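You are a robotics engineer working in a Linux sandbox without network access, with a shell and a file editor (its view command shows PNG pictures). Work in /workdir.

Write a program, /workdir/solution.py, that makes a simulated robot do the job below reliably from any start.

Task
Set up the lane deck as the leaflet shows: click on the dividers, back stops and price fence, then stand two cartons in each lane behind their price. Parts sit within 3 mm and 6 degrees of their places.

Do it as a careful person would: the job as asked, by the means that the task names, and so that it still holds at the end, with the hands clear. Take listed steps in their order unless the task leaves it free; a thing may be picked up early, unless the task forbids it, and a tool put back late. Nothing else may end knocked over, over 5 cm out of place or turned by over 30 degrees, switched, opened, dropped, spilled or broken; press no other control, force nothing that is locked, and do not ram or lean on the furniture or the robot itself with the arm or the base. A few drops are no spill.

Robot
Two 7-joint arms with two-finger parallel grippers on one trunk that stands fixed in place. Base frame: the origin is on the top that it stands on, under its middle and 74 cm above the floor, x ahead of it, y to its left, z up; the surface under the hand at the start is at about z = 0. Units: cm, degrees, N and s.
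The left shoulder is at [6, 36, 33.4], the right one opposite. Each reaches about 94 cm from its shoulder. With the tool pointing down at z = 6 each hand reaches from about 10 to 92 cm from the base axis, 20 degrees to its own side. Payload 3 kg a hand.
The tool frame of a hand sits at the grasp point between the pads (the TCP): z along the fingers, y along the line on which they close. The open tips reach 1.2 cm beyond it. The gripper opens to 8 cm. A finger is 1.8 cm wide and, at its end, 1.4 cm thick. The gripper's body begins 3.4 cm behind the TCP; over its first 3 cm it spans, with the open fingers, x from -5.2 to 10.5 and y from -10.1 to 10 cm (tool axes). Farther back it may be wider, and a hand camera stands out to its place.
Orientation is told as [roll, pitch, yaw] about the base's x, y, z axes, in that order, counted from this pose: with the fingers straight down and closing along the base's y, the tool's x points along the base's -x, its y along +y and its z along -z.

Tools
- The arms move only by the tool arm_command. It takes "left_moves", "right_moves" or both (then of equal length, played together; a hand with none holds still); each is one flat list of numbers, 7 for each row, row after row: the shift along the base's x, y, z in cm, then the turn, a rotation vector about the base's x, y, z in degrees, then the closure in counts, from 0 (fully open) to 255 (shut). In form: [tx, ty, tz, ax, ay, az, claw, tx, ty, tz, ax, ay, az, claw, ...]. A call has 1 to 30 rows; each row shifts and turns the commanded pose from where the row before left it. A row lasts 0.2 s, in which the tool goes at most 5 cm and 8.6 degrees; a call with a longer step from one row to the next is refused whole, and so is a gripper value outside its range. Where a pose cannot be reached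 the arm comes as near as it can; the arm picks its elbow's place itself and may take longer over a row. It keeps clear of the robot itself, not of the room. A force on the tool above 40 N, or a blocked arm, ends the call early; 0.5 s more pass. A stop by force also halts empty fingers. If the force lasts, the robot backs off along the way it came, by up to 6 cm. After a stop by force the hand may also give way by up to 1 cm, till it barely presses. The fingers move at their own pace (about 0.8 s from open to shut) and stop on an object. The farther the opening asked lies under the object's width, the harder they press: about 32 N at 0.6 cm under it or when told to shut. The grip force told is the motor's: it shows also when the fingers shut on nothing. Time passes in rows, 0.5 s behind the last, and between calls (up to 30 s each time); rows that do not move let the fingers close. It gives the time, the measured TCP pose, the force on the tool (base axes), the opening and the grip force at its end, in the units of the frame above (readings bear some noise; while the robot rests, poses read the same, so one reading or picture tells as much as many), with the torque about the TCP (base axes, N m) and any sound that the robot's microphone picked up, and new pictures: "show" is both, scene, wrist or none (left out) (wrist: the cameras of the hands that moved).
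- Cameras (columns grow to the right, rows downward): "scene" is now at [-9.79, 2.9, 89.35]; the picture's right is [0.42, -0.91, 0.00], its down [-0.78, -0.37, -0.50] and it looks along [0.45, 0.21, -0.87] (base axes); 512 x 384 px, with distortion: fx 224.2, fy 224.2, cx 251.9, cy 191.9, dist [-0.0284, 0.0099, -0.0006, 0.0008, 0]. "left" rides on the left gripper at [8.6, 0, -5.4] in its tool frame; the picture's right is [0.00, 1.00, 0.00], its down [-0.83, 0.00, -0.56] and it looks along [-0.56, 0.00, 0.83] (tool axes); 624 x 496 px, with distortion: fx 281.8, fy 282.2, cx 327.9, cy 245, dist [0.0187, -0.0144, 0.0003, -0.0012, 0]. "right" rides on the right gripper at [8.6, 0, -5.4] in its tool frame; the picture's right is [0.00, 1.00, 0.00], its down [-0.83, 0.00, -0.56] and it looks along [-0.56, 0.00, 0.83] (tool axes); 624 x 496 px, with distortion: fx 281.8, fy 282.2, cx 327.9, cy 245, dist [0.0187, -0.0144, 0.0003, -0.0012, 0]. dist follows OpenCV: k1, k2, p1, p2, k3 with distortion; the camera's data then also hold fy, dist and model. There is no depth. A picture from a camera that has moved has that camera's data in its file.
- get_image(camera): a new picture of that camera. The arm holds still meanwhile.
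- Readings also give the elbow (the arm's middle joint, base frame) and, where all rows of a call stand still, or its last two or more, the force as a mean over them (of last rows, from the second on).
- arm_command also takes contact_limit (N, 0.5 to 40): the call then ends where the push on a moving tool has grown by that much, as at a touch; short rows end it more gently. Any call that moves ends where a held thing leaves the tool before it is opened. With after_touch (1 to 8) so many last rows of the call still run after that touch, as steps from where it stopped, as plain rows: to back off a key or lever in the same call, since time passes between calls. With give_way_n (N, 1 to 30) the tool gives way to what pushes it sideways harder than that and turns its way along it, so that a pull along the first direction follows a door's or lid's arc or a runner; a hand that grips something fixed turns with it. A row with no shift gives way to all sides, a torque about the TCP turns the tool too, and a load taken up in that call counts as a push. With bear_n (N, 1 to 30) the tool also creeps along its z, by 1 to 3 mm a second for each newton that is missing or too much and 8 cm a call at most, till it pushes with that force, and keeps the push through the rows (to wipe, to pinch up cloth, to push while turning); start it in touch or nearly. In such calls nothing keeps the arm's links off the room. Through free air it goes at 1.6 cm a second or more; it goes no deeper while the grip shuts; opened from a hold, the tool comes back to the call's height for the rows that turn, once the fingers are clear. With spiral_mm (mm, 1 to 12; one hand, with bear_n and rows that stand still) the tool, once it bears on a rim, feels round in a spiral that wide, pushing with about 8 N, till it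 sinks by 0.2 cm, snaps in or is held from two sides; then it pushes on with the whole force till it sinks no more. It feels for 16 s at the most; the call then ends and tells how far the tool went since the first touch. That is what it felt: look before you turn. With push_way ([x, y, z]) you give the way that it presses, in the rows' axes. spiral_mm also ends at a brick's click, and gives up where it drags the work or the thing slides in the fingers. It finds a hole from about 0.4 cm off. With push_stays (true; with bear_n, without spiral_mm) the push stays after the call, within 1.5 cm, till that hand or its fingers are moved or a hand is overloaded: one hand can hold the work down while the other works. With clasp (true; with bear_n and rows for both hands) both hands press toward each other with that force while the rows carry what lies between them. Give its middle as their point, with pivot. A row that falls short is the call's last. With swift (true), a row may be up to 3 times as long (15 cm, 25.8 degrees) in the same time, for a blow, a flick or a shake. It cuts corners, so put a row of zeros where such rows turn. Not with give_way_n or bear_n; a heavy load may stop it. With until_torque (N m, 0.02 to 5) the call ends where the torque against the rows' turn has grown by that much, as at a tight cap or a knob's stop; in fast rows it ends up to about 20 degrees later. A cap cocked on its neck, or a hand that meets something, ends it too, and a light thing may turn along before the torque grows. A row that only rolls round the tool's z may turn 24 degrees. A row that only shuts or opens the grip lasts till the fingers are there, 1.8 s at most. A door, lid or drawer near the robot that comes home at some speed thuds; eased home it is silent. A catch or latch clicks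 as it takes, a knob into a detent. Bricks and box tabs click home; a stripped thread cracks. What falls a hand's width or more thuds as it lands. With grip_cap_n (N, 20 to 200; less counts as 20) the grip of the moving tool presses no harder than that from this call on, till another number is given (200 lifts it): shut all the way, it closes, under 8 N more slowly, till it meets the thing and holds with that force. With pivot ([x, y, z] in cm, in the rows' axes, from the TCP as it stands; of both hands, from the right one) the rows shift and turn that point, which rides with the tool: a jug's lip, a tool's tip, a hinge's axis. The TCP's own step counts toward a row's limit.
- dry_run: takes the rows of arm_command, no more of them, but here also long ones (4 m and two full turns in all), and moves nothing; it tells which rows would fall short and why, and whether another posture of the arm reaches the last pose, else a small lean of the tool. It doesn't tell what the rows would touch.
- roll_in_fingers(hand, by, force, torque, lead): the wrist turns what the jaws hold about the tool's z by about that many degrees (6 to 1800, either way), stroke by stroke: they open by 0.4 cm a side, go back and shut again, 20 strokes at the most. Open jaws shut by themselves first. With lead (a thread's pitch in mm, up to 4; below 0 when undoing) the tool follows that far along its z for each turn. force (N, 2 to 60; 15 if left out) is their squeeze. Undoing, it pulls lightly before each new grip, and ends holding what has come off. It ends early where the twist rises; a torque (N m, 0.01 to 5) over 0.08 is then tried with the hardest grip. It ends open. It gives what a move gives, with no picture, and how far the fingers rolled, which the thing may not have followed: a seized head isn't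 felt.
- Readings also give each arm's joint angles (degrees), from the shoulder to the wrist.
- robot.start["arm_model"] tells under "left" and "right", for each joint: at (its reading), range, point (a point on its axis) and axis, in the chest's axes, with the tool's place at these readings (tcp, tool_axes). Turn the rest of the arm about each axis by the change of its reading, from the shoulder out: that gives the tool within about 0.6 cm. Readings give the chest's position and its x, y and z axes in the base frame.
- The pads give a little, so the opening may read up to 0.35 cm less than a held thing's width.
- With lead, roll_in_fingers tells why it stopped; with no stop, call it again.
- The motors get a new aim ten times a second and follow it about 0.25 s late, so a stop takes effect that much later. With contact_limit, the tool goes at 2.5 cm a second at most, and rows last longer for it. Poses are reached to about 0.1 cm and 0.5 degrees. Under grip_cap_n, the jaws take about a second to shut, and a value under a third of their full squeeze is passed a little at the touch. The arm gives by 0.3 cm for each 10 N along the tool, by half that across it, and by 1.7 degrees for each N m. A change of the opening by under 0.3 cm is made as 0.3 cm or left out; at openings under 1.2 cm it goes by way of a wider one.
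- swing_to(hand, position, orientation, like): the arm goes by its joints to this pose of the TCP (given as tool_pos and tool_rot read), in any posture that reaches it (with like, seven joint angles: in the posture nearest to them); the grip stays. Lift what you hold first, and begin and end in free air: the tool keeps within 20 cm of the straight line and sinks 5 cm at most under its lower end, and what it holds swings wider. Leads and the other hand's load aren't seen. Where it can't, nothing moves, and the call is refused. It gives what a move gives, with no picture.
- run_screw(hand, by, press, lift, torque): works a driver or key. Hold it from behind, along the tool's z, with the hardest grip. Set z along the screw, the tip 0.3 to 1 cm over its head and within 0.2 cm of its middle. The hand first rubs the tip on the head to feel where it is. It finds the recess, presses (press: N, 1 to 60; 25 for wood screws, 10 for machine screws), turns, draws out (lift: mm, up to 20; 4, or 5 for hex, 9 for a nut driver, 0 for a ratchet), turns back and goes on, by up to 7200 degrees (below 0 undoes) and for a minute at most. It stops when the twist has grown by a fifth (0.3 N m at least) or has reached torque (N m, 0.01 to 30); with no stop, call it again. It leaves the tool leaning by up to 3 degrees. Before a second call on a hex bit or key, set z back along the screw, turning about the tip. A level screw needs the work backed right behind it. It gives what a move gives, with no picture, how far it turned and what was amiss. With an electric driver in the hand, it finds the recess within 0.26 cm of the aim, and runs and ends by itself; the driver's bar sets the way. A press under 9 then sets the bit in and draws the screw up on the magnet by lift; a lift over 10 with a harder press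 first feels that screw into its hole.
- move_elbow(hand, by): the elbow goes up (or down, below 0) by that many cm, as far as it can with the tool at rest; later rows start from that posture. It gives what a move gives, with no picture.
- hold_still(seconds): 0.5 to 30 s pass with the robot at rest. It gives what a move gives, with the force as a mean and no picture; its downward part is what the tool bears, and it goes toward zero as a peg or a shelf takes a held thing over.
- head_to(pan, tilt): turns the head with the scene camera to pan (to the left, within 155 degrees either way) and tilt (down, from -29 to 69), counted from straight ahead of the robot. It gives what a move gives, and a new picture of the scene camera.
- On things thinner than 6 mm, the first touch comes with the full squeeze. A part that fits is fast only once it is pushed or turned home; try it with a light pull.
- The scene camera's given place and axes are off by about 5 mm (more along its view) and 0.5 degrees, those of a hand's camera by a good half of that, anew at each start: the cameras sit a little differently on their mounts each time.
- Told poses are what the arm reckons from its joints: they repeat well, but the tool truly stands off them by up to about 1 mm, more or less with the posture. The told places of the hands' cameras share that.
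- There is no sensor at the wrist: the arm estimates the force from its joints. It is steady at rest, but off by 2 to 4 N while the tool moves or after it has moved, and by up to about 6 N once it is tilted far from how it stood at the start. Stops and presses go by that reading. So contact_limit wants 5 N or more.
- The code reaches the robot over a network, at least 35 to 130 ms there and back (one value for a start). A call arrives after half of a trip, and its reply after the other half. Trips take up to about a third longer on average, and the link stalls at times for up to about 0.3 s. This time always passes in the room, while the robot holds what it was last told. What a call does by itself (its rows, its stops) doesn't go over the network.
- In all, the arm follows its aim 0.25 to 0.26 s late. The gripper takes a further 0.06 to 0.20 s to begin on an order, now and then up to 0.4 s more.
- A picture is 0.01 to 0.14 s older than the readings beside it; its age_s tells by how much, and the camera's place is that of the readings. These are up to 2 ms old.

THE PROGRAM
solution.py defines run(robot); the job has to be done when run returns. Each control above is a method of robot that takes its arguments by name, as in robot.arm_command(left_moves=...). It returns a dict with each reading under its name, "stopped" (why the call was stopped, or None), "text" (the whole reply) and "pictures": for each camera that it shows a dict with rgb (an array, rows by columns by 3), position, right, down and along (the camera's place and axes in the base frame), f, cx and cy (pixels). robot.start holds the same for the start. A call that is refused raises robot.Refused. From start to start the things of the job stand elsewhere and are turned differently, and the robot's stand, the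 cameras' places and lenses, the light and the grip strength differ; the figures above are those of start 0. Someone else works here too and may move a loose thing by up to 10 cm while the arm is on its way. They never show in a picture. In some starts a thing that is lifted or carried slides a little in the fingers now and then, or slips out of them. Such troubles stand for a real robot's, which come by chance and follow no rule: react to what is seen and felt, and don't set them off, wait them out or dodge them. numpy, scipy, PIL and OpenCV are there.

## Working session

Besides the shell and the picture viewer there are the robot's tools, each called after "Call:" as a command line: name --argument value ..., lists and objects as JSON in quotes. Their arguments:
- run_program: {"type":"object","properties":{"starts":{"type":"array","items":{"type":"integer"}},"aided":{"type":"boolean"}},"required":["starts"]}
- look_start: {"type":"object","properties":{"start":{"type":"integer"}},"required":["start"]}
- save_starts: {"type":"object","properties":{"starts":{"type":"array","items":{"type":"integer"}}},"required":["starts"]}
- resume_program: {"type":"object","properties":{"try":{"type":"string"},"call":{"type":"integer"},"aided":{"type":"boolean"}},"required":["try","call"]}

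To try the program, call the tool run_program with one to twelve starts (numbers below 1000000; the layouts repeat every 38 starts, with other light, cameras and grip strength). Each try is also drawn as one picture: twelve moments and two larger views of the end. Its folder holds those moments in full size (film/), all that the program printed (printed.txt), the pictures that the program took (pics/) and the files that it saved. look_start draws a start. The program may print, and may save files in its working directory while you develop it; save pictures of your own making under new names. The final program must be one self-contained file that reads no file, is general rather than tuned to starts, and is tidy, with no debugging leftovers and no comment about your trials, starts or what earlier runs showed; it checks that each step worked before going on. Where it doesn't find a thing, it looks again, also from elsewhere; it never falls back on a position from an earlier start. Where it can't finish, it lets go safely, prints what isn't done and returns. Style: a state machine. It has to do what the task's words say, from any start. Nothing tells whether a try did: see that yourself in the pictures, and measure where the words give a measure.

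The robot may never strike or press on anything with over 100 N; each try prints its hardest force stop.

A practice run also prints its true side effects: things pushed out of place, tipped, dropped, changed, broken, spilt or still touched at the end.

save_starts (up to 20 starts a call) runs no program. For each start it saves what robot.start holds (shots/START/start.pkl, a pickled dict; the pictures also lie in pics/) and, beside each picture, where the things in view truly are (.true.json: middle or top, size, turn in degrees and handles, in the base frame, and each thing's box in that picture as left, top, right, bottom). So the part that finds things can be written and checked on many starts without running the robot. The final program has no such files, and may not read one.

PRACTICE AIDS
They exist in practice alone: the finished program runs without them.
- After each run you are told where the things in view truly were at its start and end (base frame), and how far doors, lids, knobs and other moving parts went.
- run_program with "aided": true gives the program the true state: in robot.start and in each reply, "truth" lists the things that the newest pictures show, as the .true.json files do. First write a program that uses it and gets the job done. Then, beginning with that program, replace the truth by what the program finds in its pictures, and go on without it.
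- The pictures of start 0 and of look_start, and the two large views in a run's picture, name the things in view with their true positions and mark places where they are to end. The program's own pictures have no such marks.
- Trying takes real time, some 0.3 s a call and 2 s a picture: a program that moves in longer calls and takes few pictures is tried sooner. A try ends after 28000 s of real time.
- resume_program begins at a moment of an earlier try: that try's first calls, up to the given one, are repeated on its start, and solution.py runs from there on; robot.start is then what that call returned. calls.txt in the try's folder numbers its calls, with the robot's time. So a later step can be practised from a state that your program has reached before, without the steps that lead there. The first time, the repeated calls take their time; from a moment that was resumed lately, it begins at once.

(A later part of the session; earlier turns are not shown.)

```bash
cd /workdir && cat src/e_plan.py
```

```text
# ---------------------------------------------------------------------------------------- planning

TABLE_BOX = box(-60, 140, -130, 130, -5, 0)
WALL_BOX = box(39, 60, -130, 100, 0, 150)
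APPROACH = 5.0
HOPELESS = 20.0


class Grip:
    """A way to hold a part: the tool's pose in the part's frame, its way out in its own, and the openings."""

    def __init__(self, tool, width, cost=0.0, way_out=-Z, openings=None):
        self.tool, self.width, self.cost, self.way_out = tool, width, cost, way_out
        self.before, self.after = openings or (max(width + 1.3, 2.0), max(width + 0.7, 1.4))
        self.hand_before, self.hand_after = hand_boxes(self.before), hand_boxes(self.after)
        self.stands = tool[2, 2] < -0.4 and moved(tool, CUBE @ self.hand_after[:, :3, :3].swapaxes(1, 2)
                                                  + self.hand_after[:, None, :3, 3])[..., 2].min() > 0.15

    def backed(self, tool, distance=APPROACH):
        return tool @ shift(*distance * self.way_out)


def grips(kind, across, width, points, leans=range(0, 360, 15), towards=-Z):
    """Grips that close along one axis at points (x, y, z, cost), leaning about that axis."""
    found = []
    for (*point, cost), lean, closing in itertools.product(points, leans, (across, -across)):
        fingers = moved(spin(*lean * across), towards)
        found.append(Grip(pose(point, np.array([np.cross(closing, fingers), closing, fingers]).T), width, cost))
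    gaps = clearance([grip.tool @ grip.hand_after for grip in found], kind.shape.boxes)
    return [grip for grip, gap in zip(found, gaps) if gap > 0.09]


def top_grips(kind, across, width, points, lean, openings=None):
    """Grips on a standing part, which the hand leaves straight upwards."""
    return [Grip(grip.tool, width, grip.cost + (math.acos(min(1, -grip.tool[2, 2])) / math.radians(30)) ** 2, grip.tool[2, :3], openings)
            for grip in grips(kind, across, width, points, range(-lean, lean + 1, 15)) if grip.stands]


OPEN_HAND, SHUT_HAND = (Grip(TOOL_DOWN, opening, openings=(opening, opening)) for opening in (FULL_OPENING, 0.0))
ALONG_DIVIDER, ALONG_FENCE = (0, -2, 2, -4, 4), (-1.6, 1.6, -3.6, 3.6, -6, 6, -10, 10)
TOP_GRIPS = {
    DIVIDER: top_grips(DIVIDER, Y, 0.3, [(x, 0, z, abs(x) / 2 + z - 3.1) for x in ALONG_DIVIDER for z in (3.1, 3.6, 4.1)], 45),
    STOP: top_grips(STOP, X, 0.4, [(-1.1, 0, 5.0, 0), (-1.1, 0, 5.5, 0.4)], 30)
    + top_grips(STOP, Y, 4.2, [(-1.1, 0, 5.4, 1.0), (-1.1, 0, 5.8, 1.4)], 45),
    FENCE: top_grips(FENCE, X, 0.3, [(-0.65, y, z, z - 2.9 + abs(y) / 4) for y in ALONG_FENCE for z in (2.9, 3.4, 3.9)], 30)}
ALL_GRIPS = {
    DIVIDER: grips(DIVIDER, Y, 0.3, [(x, 0, z, abs(x) / 8 + z / 2 - 1.3) for x in (*ALONG_DIVIDER, -5.5, 5.5) for z in (2.6, 3.6)])
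    + grips(DIVIDER, Y, 1.6, [(x, 0, z, 0.5 - z) for x in (*ALONG_DIVIDER, -5.5, 5.5) for z in (0.3, -0.4)])
    + [grip for side in (1, -1) for grip in grips(DIVIDER, Z, FOOT, [(x, 1.5 * side, FOOT / 2, 1) for x in (*ALONG_DIVIDER, -5.2, 5.2)],
                                                  [0], -side * Y)],
    STOP: grips(STOP, X, 0.4, [(-1.1, y, z, 0) for y in (0, -1.4, 1.4) for z in (4.6, 5.2)])
    + grips(STOP, Y, 4.2, [(0.4, 0, 0.4, 0), (1.0, 0, 0.4, 0.4), (-0.7, 0, 0.6, 0.2), (-1.4, 0, 0.6, 0.5), (-1.1, 0, 3, 1), (-1.1, 0, 5, 1)])
    + grips(STOP, Z, FOOT, [(0.8, y, FOOT / 2, 0.5) for y in (-1.6, 1.6)], towards=-X),
    FENCE: grips(FENCE, X, 0.3, [(-0.65, y, z, abs(y) / 4 + z - 2.6) for y in ALONG_FENCE for z in (2.6, 3.6)])
    + grips(FENCE, Z, FOOT, [(x, y, FOOT / 2, abs(y) / 4) for x in (0.9, 1.2) for y in ALONG_FENCE], towards=-X)
    + grips(FENCE, X, 1.6, [(0, y, z, abs(y) / 4 + 0.5 - z) for y in ALONG_FENCE for z in (0.3, -0.4)])
    + grips(FENCE, Z, 3.4, [(x, y, 1.7, abs(y) / 4 + 1) for x in (-0.7, -1.3) for y in ALONG_FENCE], (-15, 0, 15), X)
    + grips(FENCE, spin(y=27)[2, :3], 3.75, [(-0.95, y, 1.21, abs(y) / 4 + 2) for y in ALONG_FENCE], [0], spin(y=27)[0, :3])}
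for carton, (_, depth, height) in zip(CARTONS, LANES):
    TOP_GRIPS[carton] = (top_grips(carton, Y, CARTON_WIDTH, [(0, 0, height - down, 1.3 - down) for down in (1.3, 0.7, 0.2, -0.1)], 45)
                         + top_grips(carton, X, depth, [(0, 0, height - down, 2.3 - down) for down in (1.3, 0.0)], 45)
                         + top_grips(carton, Y, CARTON_WIDTH, [(0, 0, height + 0.1, 6)], 30, (CARTON_WIDTH + 0.6,) * 2))
    ALL_GRIPS[carton] = (
        grips(carton, Y, CARTON_WIDTH, [(x * depth, 0, z, abs(x)) for x in (0, -0.25, 0.25, -0.5, 0.5) for z in (0.9, height / 2, height - 0.9)])
        + grips(carton, X, depth, [(0, y, z, abs(y) / 6) for y in (0, -1.7, 1.7) for z in (0.9, height / 2, height - 0.9)]))


def crowding(first, second, least=2.0):
    """What it costs that the boxes of one arm come near those of the other."""
    gaps = clearance(first, second, far=7.0)
    return np.where(gaps > least, 7 - gaps, np.inf)


class Place:
    """Where one part belongs, and its rank in the order of the work."""

    def __init__(self, name, kind, frame, rank):
        self.name, self.kind, self.frame, self.rank = name, kind, frame, rank


def leaflet_steps(deck):
    """The places, step by step as the leaflet has them; low cartons go first, to leave the fingers room."""
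    ranks = itertools.count()

    def place(name, kind, x, y):
        return Place(name, kind, deck @ shift(x, y, DECK_TOP), next(ranks))

    def row(name, ahead):
        return [place(f'{name} {CARTONS[lane].name}', CARTONS[lane],
                      LANE_FRONT + 0.2 + 0.3 * ahead + (ahead + 0.5) * LANES[lane][1], LANE_Y[lane])
                for lane in np.argsort([height for _, _, height in LANES])]

    return [[place(f'divider {at + 1}', DIVIDER, 0, DIVIDER_Y[at]) for at in reversed(range(len(DIVIDER_Y)))],
            [place(f'back stop {at + 1}', STOP, STOP_X[at], LANE_Y[at]) for at in reversed(range(len(LANES)))],
            [place('price fence', FENCE, FENCE_X, 0)], row('rear', 1), row('front', 0)]


class Move:
    """One part's way, in one hand, to a goal: its place, or a spot on the table."""

    def __init__(self, arm, thing, grip, goal, place=None, cost=0.0):
        self.arm, self.thing, self.grip, self.goal, self.place, self.cost = arm, thing, grip, goal, place, cost
        self.hold, self.tries = grip.tool, 0
        self.tool_at_lift = self.target = None

    @property
    def grasp(self):
        return self.thing.frame @ self.hold

    @property
    def held(self):
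        """The part's pose, reckoned from the hand's."""
        return self.arm.tool @ inverse(self.hold)

    @property
    def body(self):
        """The boxes of the hand and its load, in the tool's frame."""
        return np.concatenate([hand_boxes(self.grip.width), inverse(self.hold) @ self.thing.kind.shape.boxes])


class Handover(Move):
    """A fallen part's way to a pose in the air, in which the other hand can take it by its top."""


class Push(Move):
    """A part's way before the fingers, which go from the start to the end."""

    def __init__(self, arm, thing, fingers, start, end, goal, cost):
        grip = Grip(inverse(thing.frame) @ start, fingers.width, 0, start[2, :3], (fingers.width,) * 2)
        super().__init__(arm, thing, grip, goal, None, cost)
        self.end = end


def cheapest_first(moves):
    return sorted(moves, key=lambda move: move.cost)


def varied(moves):
    """The best of the moves, with no more than two for one hand and grip, and those to goals well apart."""
    picked = []
    for move in cheapest_first(moves):
        alike = [other for other in picked if other.arm is move.arm and other.grip is move.grip]
        if len(alike) < 2 and all(np.linalg.norm(other.goal - move.goal) > 8 for other in alike):
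            picked.append(move)
    return picked[:24]


class Room:
    """What stands where, and the ways between."""

    def __init__(self, arms, deck):
        self.arms, self.deck, self.things, self.unseen = arms, deck, [], []
        self.failed_grasps, self.used_spots = [], []
        self.trunk = [Thing(HEAD_POLE, shift()), *(Thing(ARM_FOOT, shift(*arm.chain.shoulder[:2])) for arm in arms)]
        self.trunk_boxes, self.fixtures = np.concatenate([part.boxes for part in self.trunk]), []
        self.clutter = [deck @ box(-25, 39, -55, 50, 0, 9), deck @ box(22, 39, -35, 35, 0, 27), deck @ box(-30, 39, -130, -55, 0, 20)]

    def others(self, thing=None):
        return [other for other in (*self.things, *self.fixtures, *self.trunk, Thing(DECK, self.deck)) if other is not thing]

    def obstacles(self, without=None):
        """Boxes round all but the robot, which keeps its links clear of itself; the table comes first."""
        return np.concatenate([[TABLE_BOX, self.deck @ WALL_BOX, *self.clutter, *self.unseen],
                               *(other.boxes for other in self.others(without) if other not in self.trunk)])

    def reach_costs(self, arm, tools, options, obstacles, taking=True):
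        """What it costs the arm to come to, or leave, each of these poses with these grips (inf: it can't)."""
        tools, obstacles = np.array(tools), np.array([*obstacles, *arm.keep_out])
        hands = np.array([grip.hand_before if taking else grip.hand_after for grip in options])
        ways_out = (tools[:, :3, :3] @ np.array([grip.way_out for grip in options])[..., None])[..., 0]
        cramping = [shift(*arm.partner.chain.shoulder[:2]) @ box(-12, 12, -11, 11, 0, 70), *self.trunk[0].boxes]
        costs = np.zeros(len(tools))
        for distance, whole_arm in ((0, False), (APPROACH / 2, False), (APPROACH, False), (0, True), (APPROACH, True)):
            left = np.flatnonzero(np.isfinite(costs))
            if not len(left):
                break
            poses = tools[left]
            poses[:, :3, 3] += distance * ways_out[left]
            if whole_arm:
                joints, strain = arm.chain.solve(poses)
                links = arm.chain.link_boxes(joints)[:, 1:]
                costs[left] += np.where(clearance(links, obstacles, far=0.1) > 0, strain / 2, np.inf)
                costs[left] += (6 - clearance(np.concatenate([links, poses[:, None] @ hands[left]], 1), cramping, far=6)) / 3
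            else:
                gaps = clearance(poses[:, None] @ hands[left], [*obstacles, *self.trunk_boxes], far=1.0)
                costs[left] += np.where(gaps > 0.12, (1 if distance else 2) * (1 - gaps) ** 2, np.inf)
        return costs

    def route(self, arm, start, goal, body, obstacles, margin, joints=None, pace=3.8):
        """The lowest way up, across and down on which the boxes of the body keep the margin, or None."""
        def gaps(path):
            bodies = np.array(path)[:, None] @ body
            return np.minimum(clearance(bodies, boxes[~tall], margin + 0.1), clearance(bodies, boxes[tall], margin + 0.1) + slack)

        obstacles = np.array([*obstacles, *arm.keep_out])
        boxes = np.concatenate([obstacles, self.trunk_boxes])
        tall = boxes[:, 2, 3] + np.abs(boxes[:, 2, :3]).sum(1) > 50
        slack = margin + 0.3 - clearance(np.array([start, goal])[:, None] @ body, boxes[tall], margin + 0.3).min()
        least = min(0.3, gaps([start, goal]).min()) - 0.1
        for floor in np.arange(min(start[2, 3], goal[2, 3]), 50, 1.0):
            ends = [raised(end, max(0, floor - end[2, 3])) for end in (start, goal)]
            if gaps(ends).min() < margin:
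                continue
            first = arm.chain.solve(ends[:1], None if joints is None else joints[None])[0][0]
            across = arm.chain.sweep(*ends, first, arm.chain.solve(ends[1:])[0][0], pace)
            between = [pose((a[:3, 3] + b[:3, 3]) / 2, b[:3, :3]) for a, b in zip([ends[0], *across], across)]
            if gaps(across + between).min() < margin:
                continue
            path = line(start, ends[0], 2.0) + across + line(ends[1], goal, 2.0)
            angles, strain = arm.chain.solve(path)
            if gaps(path).min() > least and np.isfinite(strain).all() and \
                    clearance(arm.chain.link_boxes(angles)[:, 1:], obstacles, far=0.1).min() > 0:
                return path
        return None

    def hover(self, move):
        """The tool's pose over the goal at which the load is still clear of all round it."""
        heights = np.arange(0 if isinstance(move, Handover) else 1.8, 14, 0.5)
        gaps = clearance([raised(move.goal, height) @ move.thing.kind.shape.boxes for height in heights], self.obstacles(move.thing))
        return raised(move.goal @ move.hold, heights[np.argmax(gaps > 1.0)])

    def takes(self, arm, thing, options=None):
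        """The grips with which the arm can take the thing, as (cost, grip), the cheapest first."""
        options = options or (TOP_GRIPS if thing.upright else ALL_GRIPS)[thing.kind]
        tools = thing.frame @ np.array([grip.tool for grip in options])
        costs = [grip.cost for grip in options] + self.reach_costs(arm, tools, options, self.obstacles(thing))
        costs += 0 if thing.upright else 3 * (1 + tools[:, 2, 2])
        for tool in [tool for which, tool in self.failed_grasps if which is arm]:
            costs += 4 * np.exp(-(((tools - tool) * (3, 3, 3, 0.4)) ** 2).sum((1, 2)) / 2)
        return [(costs[at], options[at]) for at in np.argsort(costs) if np.isfinite(costs[at])]

    def endings(self, arm, thing, takes, goals, goal_costs, place=None):
        """The moves that set the thing down at one of the goals, from takes given as (cost, grip)."""
        found = []
        for cost, grip in takes[:1500 // len(goals)] if len(goals) else ():
            costs = cost + goal_costs + self.reach_costs(arm, goals @ grip.tool, [grip] * len(goals), self.obstacles(thing), False)
            found += [Move(arm, thing, grip, goal, place, cost) for goal, cost in zip(goals, costs) if np.isfinite(cost)]
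        return found

    def moves(self, thing, goals, goal_costs, options=None):
        """The moves that stand the thing at one of the goals."""
        return [move for arm in self.arms for move in self.endings(
            arm, thing, [(cost, grip) for cost, grip in self.takes(arm, thing, options) if grip.stands], goals, goal_costs)]

    def placings(self, thing, place, from_anywhere=False):
        """The moves that bring the standing thing to the place, the cheapest first; what clicks is held over its studs."""
        goals, found = np.array(place.kind.twins(place.frame)), []
        costs = np.array([apart(thing.frame, goal)[1] / 120 for goal in goals]) + apart(thing.frame, place.frame)[0] / 15
        for arm in self.arms:
            takes = [(grip.cost, grip) for grip in TOP_GRIPS[thing.kind]] if from_anywhere else self.takes(arm, thing)
            if thing.kind not in CARTONS:
                takes = [(cost + grip.cost, grip) for cost, grip in takes if (np.abs(grip.tool[:2, 3]) < (2.1, 3.7)).all()]
            found += self.endings(arm, thing, takes, goals, costs, place)
        return cheapest_first(found)

    def stagings(self, thing, place, can_end):
        """Moves that stand the thing on the table where it can be taken with a grip that also suits its place."""
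        frames, costs = self.spots(thing)
        onward = np.full(len(frames), np.inf)
        for last in itertools.islice(filter(can_end, self.placings(thing, place, True)[:40]), 12) if len(frames) else ():
            taking = self.reach_costs(last.arm, frames @ last.grip.tool, [last.grip] * len(frames), self.obstacles(thing))
            onward = np.minimum(onward, last.cost + taking)
        costs += onward
        best = [at for at in np.argsort(costs) if np.isfinite(costs[at]) and not thing.is_at(frames[at], 2, 10)][:25]
        for options in (TOP_GRIPS, ALL_GRIPS):
            yield from varied(self.moves(thing, frames[best], costs[best], options[thing.kind]))

    def pressings(self, thing):
        """The moves that bring shut fingers just over the clicked part's top edge, the cheapest first."""
        top, tips = thing.kind.shape.corners[:, 2].max() + 0.3, moved(finger_boxes(0)[0], CUBE)
        options = [Grip(raised(grip.tool, top - moved(grip.tool, tips)[:, 2].min()), 0, grip.cost, grip.way_out, (0, 0))
                   for grip in TOP_GRIPS[thing.kind] if grip.width < 1 and grip.cost < 1]
        return cheapest_first([Move(arm, thing, grip, thing.frame, thing.place, cost)
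                               for arm in self.arms for cost, grip in self.takes(arm, thing, options)])[:8]

    def handovers(self, giver, thing, takes):
        """The moves that hold the thing out to the other hand, from takes given as (cost, grip)."""
        tops, obstacles, pairs = TOP_GRIPS[thing.kind], self.obstacles(thing), []
        for cost, grip in takes[:40]:
            costs = crowding([top.tool @ top.hand_before for top in tops], grip.tool @ grip.hand_after)
            costs += [cost + top.cost / 2 for top in tops]
            pairs += [(costs[at], grip, tops[at]) for at in np.argsort(costs)[:2] if np.isfinite(costs[at])]
        return [move for cost, grip, top in sorted(pairs, key=lambda pair: pair[0])[:8]
                for move in self.meetings(giver, thing, grip, top, cost, obstacles)]

    def meetings(self, giver, thing, grip, top, cost, obstacles):
        """The best handovers from one grip to another, with the two hands leaning towards each other."""
        between = unit(grip.tool[:3, 2] + top.tool[:3, 2] + 0.01 * top.tool[:3, 0])
        tips = [pose(rotation=Rotation.align_vectors([-Z], [unit(between + bias * top.tool[:3, 2])])[0].as_matrix()) for bias in (0, 1)]
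        turns = [spin(z=yaw) @ tip @ shift(*-thing.kind.shape.middle) for tip in tips for yaw in range(0, 360, 30)]
        turns = [turn for turn in turns if (turn @ (grip.tool - top.tool))[1, 2] * giver.side <= 0]
        frames = np.array([shift(*point) @ turn for point in grid((26, 36, 44), (-12, 0, 12), (14, 20)).reshape(-1, 3) for turn in turns])
        costs = cost + frames[:, 2, 3] / 6 + self.reach_costs(giver, frames @ grip.tool, [grip] * len(frames), obstacles, False)
        frames, costs = frames[np.isfinite(costs)], costs[np.isfinite(costs)]
        if not len(frames):
            return []
        costs += self.reach_costs(giver.partner, frames @ top.tool, [top] * len(frames), obstacles)
        costs += 3 - clearance(shift(z=-14) @ frames[:, None] @ thing.kind.shape.boxes, obstacles[1:]).clip(0)
        links = [arm.chain.link_boxes(arm.chain.solve(frames @ one.tool)[0]) for arm, one in ((giver, grip), (giver.partner, top))]
        costs += crowding(*links)
        return [Handover(giver, thing, grip, frames[at], None, costs[at]) for at in np.argsort(costs)[:3] if np.isfinite(costs[at])]

    def receptions(self, given):
        """The moves by which the free hand can take the part that the other one holds out, the cheapest first."""
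        arm, thing, giver_boxes = given.arm.partner, given.thing, given.arm.boxes()
        moves = [Move(arm, thing, grip, thing.frame, None, cost / 2) for cost, grip in self.takes(arm, thing, TOP_GRIPS[thing.kind])]
        for move in moves:
            move.cost += crowding([move.grasp @ move.grip.hand_before], giver_boxes, 1.0)[0]
        return cheapest_first([move for move in moves if np.isfinite(move.cost)])[:15]

    def fits(self, move):
        """Whether the hand, as it holds the part now, has room at the goal."""
        grip = Grip(move.hold, move.grip.width, 0, move.grip.way_out)
        return bool(self.endings(move.arm, move.thing, [(0, grip)], np.array([move.goal]), 0))

    def spots(self, thing, tip=np.eye(4), away_from=()):
        """Poses in which the thing, turned so, may rest on the free table, and how awkward each is."""
        spots = np.array([(x, y, yaw) for x in (-14, -6, 2, 9, 12, 15) for y in range(-42, 43, 6) for yaw in range(-180, 180, 45)])
        frames = np.array([self.deck @ shift(x, y) @ spin(z=yaw) for x, y, yaw in spots]) @ thing.kind.resting(tip)
        gaps = clearance(frames[:, None] @ thing.kind.shape.boxes, [*self.obstacles(thing)[1:], *self.trunk_boxes], far=6)
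        costs = np.linalg.norm(frames[:, :3, 3] - thing.middle, axis=1) / 20 + (6 - gaps) / 2 + np.abs(spots[:, 1]) / 30
        costs += np.abs(spots[:, 2]) / 180 * (tip[2, 2] == 1)
        for point in self.used_spots:
            costs += 3 * (np.linalg.norm(frames[:, :3, 3] - point, axis=1) < 2)
        for point in away_from:
            gaps[np.linalg.norm(frames[:, :3, 3] - point, axis=1) < 17] = 0
        best = [at for at in np.argsort(costs) if gaps[at] > 2][:120]
        return frames[best], costs[best]

    def pushes(self, thing):
        """The ways to shove the thing to where it is easier to grip, the cheapest first."""
        fingers, obstacles, found = OPEN_HAND if thing.kind is FENCE else SHUT_HAND, self.obstacles(thing), []
        if thing.kind is FENCE:
            ways = [(0, aside, 1.55 + lean / 100, lean, 0) for lean in (0, 3, 6, 10, 14, 18) for aside in (0, -1.5, 1.5, -3, 3)]
        else:
            ways = [(heading, 0, thing.lowest + height, 0, yaw)
                    for heading in range(0, 360, 45) for height in (1.55, 2.2, 3.2) for yaw in range(0, 360, 90)]
        for heading, group in itertools.groupby(ways, key=lambda way: way[0]):
            course = shift(*thing.middle[:2]) @ pose(rotation=self.deck[:3, :3]) @ spin(z=heading)
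            lanes = np.array([[course @ shift(behind, aside, height) @ spin(y=-lean) @ spin(z=yaw) @ TOOL_DOWN
                               for behind in np.arange(10, -14, -0.1)] for _, aside, height, lean, yaw in group])

            def meeting(frame, gap):
                gaps = [clearance(lane[:, None] @ fingers.hand_before, frame @ thing.kind.shape.boxes, 1) for lane in lanes]
                return np.array([lane[np.argmax(gap > along)] for lane, along in zip(lanes, gaps)])

            local, starts = inverse(course) @ thing.frame, meeting(thing.frame, 0.4)
            squared = spin(z=math.degrees(math.atan(local[0, 1] / local[1, 1])) if thing.kind is FENCE else 0)
            start_costs = [self.reach_costs(arm, starts, [fingers] * len(lanes), self.obstacles()) for arm in self.arms]
            for distance in np.arange(1.5, 12, 0.5 if thing.kind is FENCE else 1.5) if np.isfinite(start_costs).any() else ():
                goal = course @ shift(-distance) @ squared @ local
                room = clearance([raised(goal, 0.3) @ thing.kind.shape.boxes], [*obstacles, *self.trunk_boxes])[0]
                if room < -0.3:
                    break
                ends = meeting(goal, 0)
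                afterwards = min([HOPELESS, *(cost for arm in self.arms for cost, _ in self.suppose(thing, goal, self.takes, arm, thing))])
                for arm, costs in zip(self.arms, start_costs):
                    costs = costs + self.reach_costs(arm, ends, [fingers] * len(lanes), obstacles) + afterwards + distance / 10
                    found += [Push(arm, thing, fingers, start, end, goal, cost + abs(moved(inverse(course), end[:3, 3])[1]) / 5)
                              for start, end, cost in zip(starts, ends, costs) if np.isfinite(cost) and apart(start, end)[0] > 1]
        return cheapest_first(found)

    @staticmethod
    def suppose(thing, frame, question, *arguments):
        """The answer to the question if the thing stood in that pose."""
        true_frame, thing.frame = thing.frame, frame
        answer = question(*arguments)
        thing.frame = true_frame
        return answer

    def rightings(self, thing, away_from=()):
        """Moves that stand the thing on the free table or, if it has fallen, hand it over to be stood there."""
        spots = self.spots(thing, away_from=away_from)
        yield from varied(self.moves(thing, *spots))
        if thing.upright:
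            yield from varied(self.moves(thing, *spots, ALL_GRIPS[thing.kind]))
        else:
            yield from cheapest_first([move for arm in self.arms for move in self.handovers(arm, thing, self.takes(arm, thing))])[:12]

    def layings(self, thing):
        """Moves that lay the fallen thing, as it is, on the free table where it can be righted."""
        spots = self.spots(thing, pose(rotation=thing.frame[:3, :3]))
        moves = cheapest_first([move for arm in self.arms for move in self.endings(arm, thing, self.takes(arm, thing), *spots)])
        tried = []
        for move in moves:
            if len(tried) < 8 and not any(np.less(apart(move.goal, goal), (15, 30)).all() for goal in [thing.frame, *tried]):
                tried.append(move.goal)
                if self.suppose(thing, thing.kind.laid_down(move.goal), lambda: any(self.rightings(thing))):
                    yield from [other for other in moves if other.goal is move.goal or np.allclose(other.goal, move.goal)][:3]

    def shifts(self, thing, away_from=()):
        """Moves that bring the thing nearer to standing free on the table."""
        yield from self.rightings(thing, away_from)
        if not thing.upright:
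            yield from self.layings(thing)

    def options(self, place, can_end):
        """Moves that help to fill the place, the most direct first."""
        loose = [thing for thing in self.things if not thing.place]
        on_deck = [thing for thing in loose if clearance([thing.boxes], [self.deck @ DECK_BOX @ np.diag((1, 1, 12, 1))])[0] < 0]
        intruders = [thing for thing in on_deck if clearance([thing.boxes], place.frame @ place.kind.shape.boxes)[0] < 0.1]
        fitting = [thing for thing in loose if thing.kind is place.kind and set(intruders) <= {thing}]
        for thing in loose:
            if thing.kind is FENCE and thing.upright and not any(self.takes(arm, thing) for arm in self.arms):
                yield from [push for push in self.pushes(thing)[:6] if push.cost < HOPELESS]
        for thing in on_deck:
            if thing in fitting and thing.upright:
                yield from self.placings(thing, place)[:6]
            yield from self.shifts(thing)
        for thing in on_deck:
            yield from self.pushes(thing)[:6]
        moves = [move for thing in fitting if thing.upright for move in self.placings(thing, place)]
        yield from sorted(moves, key=lambda move: move.cost + move.arm.parked)[:40]
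        for thing in sorted(fitting, key=lambda thing: not thing.upright):
            yield from self.stagings(thing, place, can_end) if thing.upright else self.shifts(thing)
            if thing.kind is FENCE:
                yield from self.pushes(thing)[:6]
        cramped = [thing.middle for thing in (intruders or fitting)[:1]] + [place.frame[:3, 3]]
        movable = loose + [thing for thing in self.things if thing.kind in CARTONS and thing.place and thing.place.rank > place.rank]
        gaps = [np.linalg.norm(thing.middle - cramped, axis=1).min() for thing in movable]
        for thing in [movable[at] for at in np.argsort(gaps) if 0 < gaps[at] < 15 and (intruders or fitting)]:
            yield from self.shifts(thing, cramped)
        for thing in fitting:
            yield from self.pushes(thing)[:6]

    def onward(self, move):
        """Other ends for a move whose part is in the hand: standing on the table, in the other hand, or laid down."""
        arm, thing = move.arm, move.thing
        takes = [(0, Grip(move.hold, move.grip.width, 0, move.grip.way_out))]
        avoided = [move.goal[:3, 3]] if move.tries > 1 and not move.place else []
        yield from cheapest_first(self.endings(arm, thing, takes, *self.spots(thing, away_from=avoided)))[:20]
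        if move.tries < 2:
            yield from [other for other in cheapest_first(self.handovers(arm, thing, takes))
                        if np.greater(apart(other.goal, move.goal), (5, 20)).any()]
        for tip in [pose(rotation=(move.tool_at_lift @ inverse(move.hold))[:3, :3]), *thing.kind.rests[1:]]:
            yield from cheapest_first(self.endings(arm, thing, takes, *self.spots(thing, pose(rotation=tip[:3, :3]), avoided)))[:10]

    def sights(self, arm, target, distance, pitch, yaw):
        """Poses of the tool from which its camera looks at the target, those nearest the wish first."""
        options = grid(pitch + np.arange(-30, 31, 10), (-20, 0, 20), yaw + np.arange(-45, 46, 15)).reshape(-1, 3)
        tools = Rotation.from_euler('yxz', options, degrees=True).as_matrix()
        tools = np.array([pose(rotation=rotation) for rotation in tools]) @ TOOL_DOWN
        cameras = tools @ CAMERA_ON_TOOL
        tools[:, :3, 3] = target - distance * cameras[:, :3, :3] @ unit(np.array([0, -0.16, 1])) - cameras[:, :3, 3]
        costs = self.reach_costs(arm, tools, [OPEN_HAND] * len(tools), self.obstacles())
        costs += (((options - (pitch, 0, yaw)) / (15, 15, 25)) ** 2).sum(1)
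        costs[clearance(tools[:, None] @ hand_boxes(FULL_OPENING), [*self.obstacles(), *self.trunk_boxes]) < 2.5] = np.inf
        return [tools[at] for at in np.argsort(costs)[:5] if np.isfinite(costs[at])]
```

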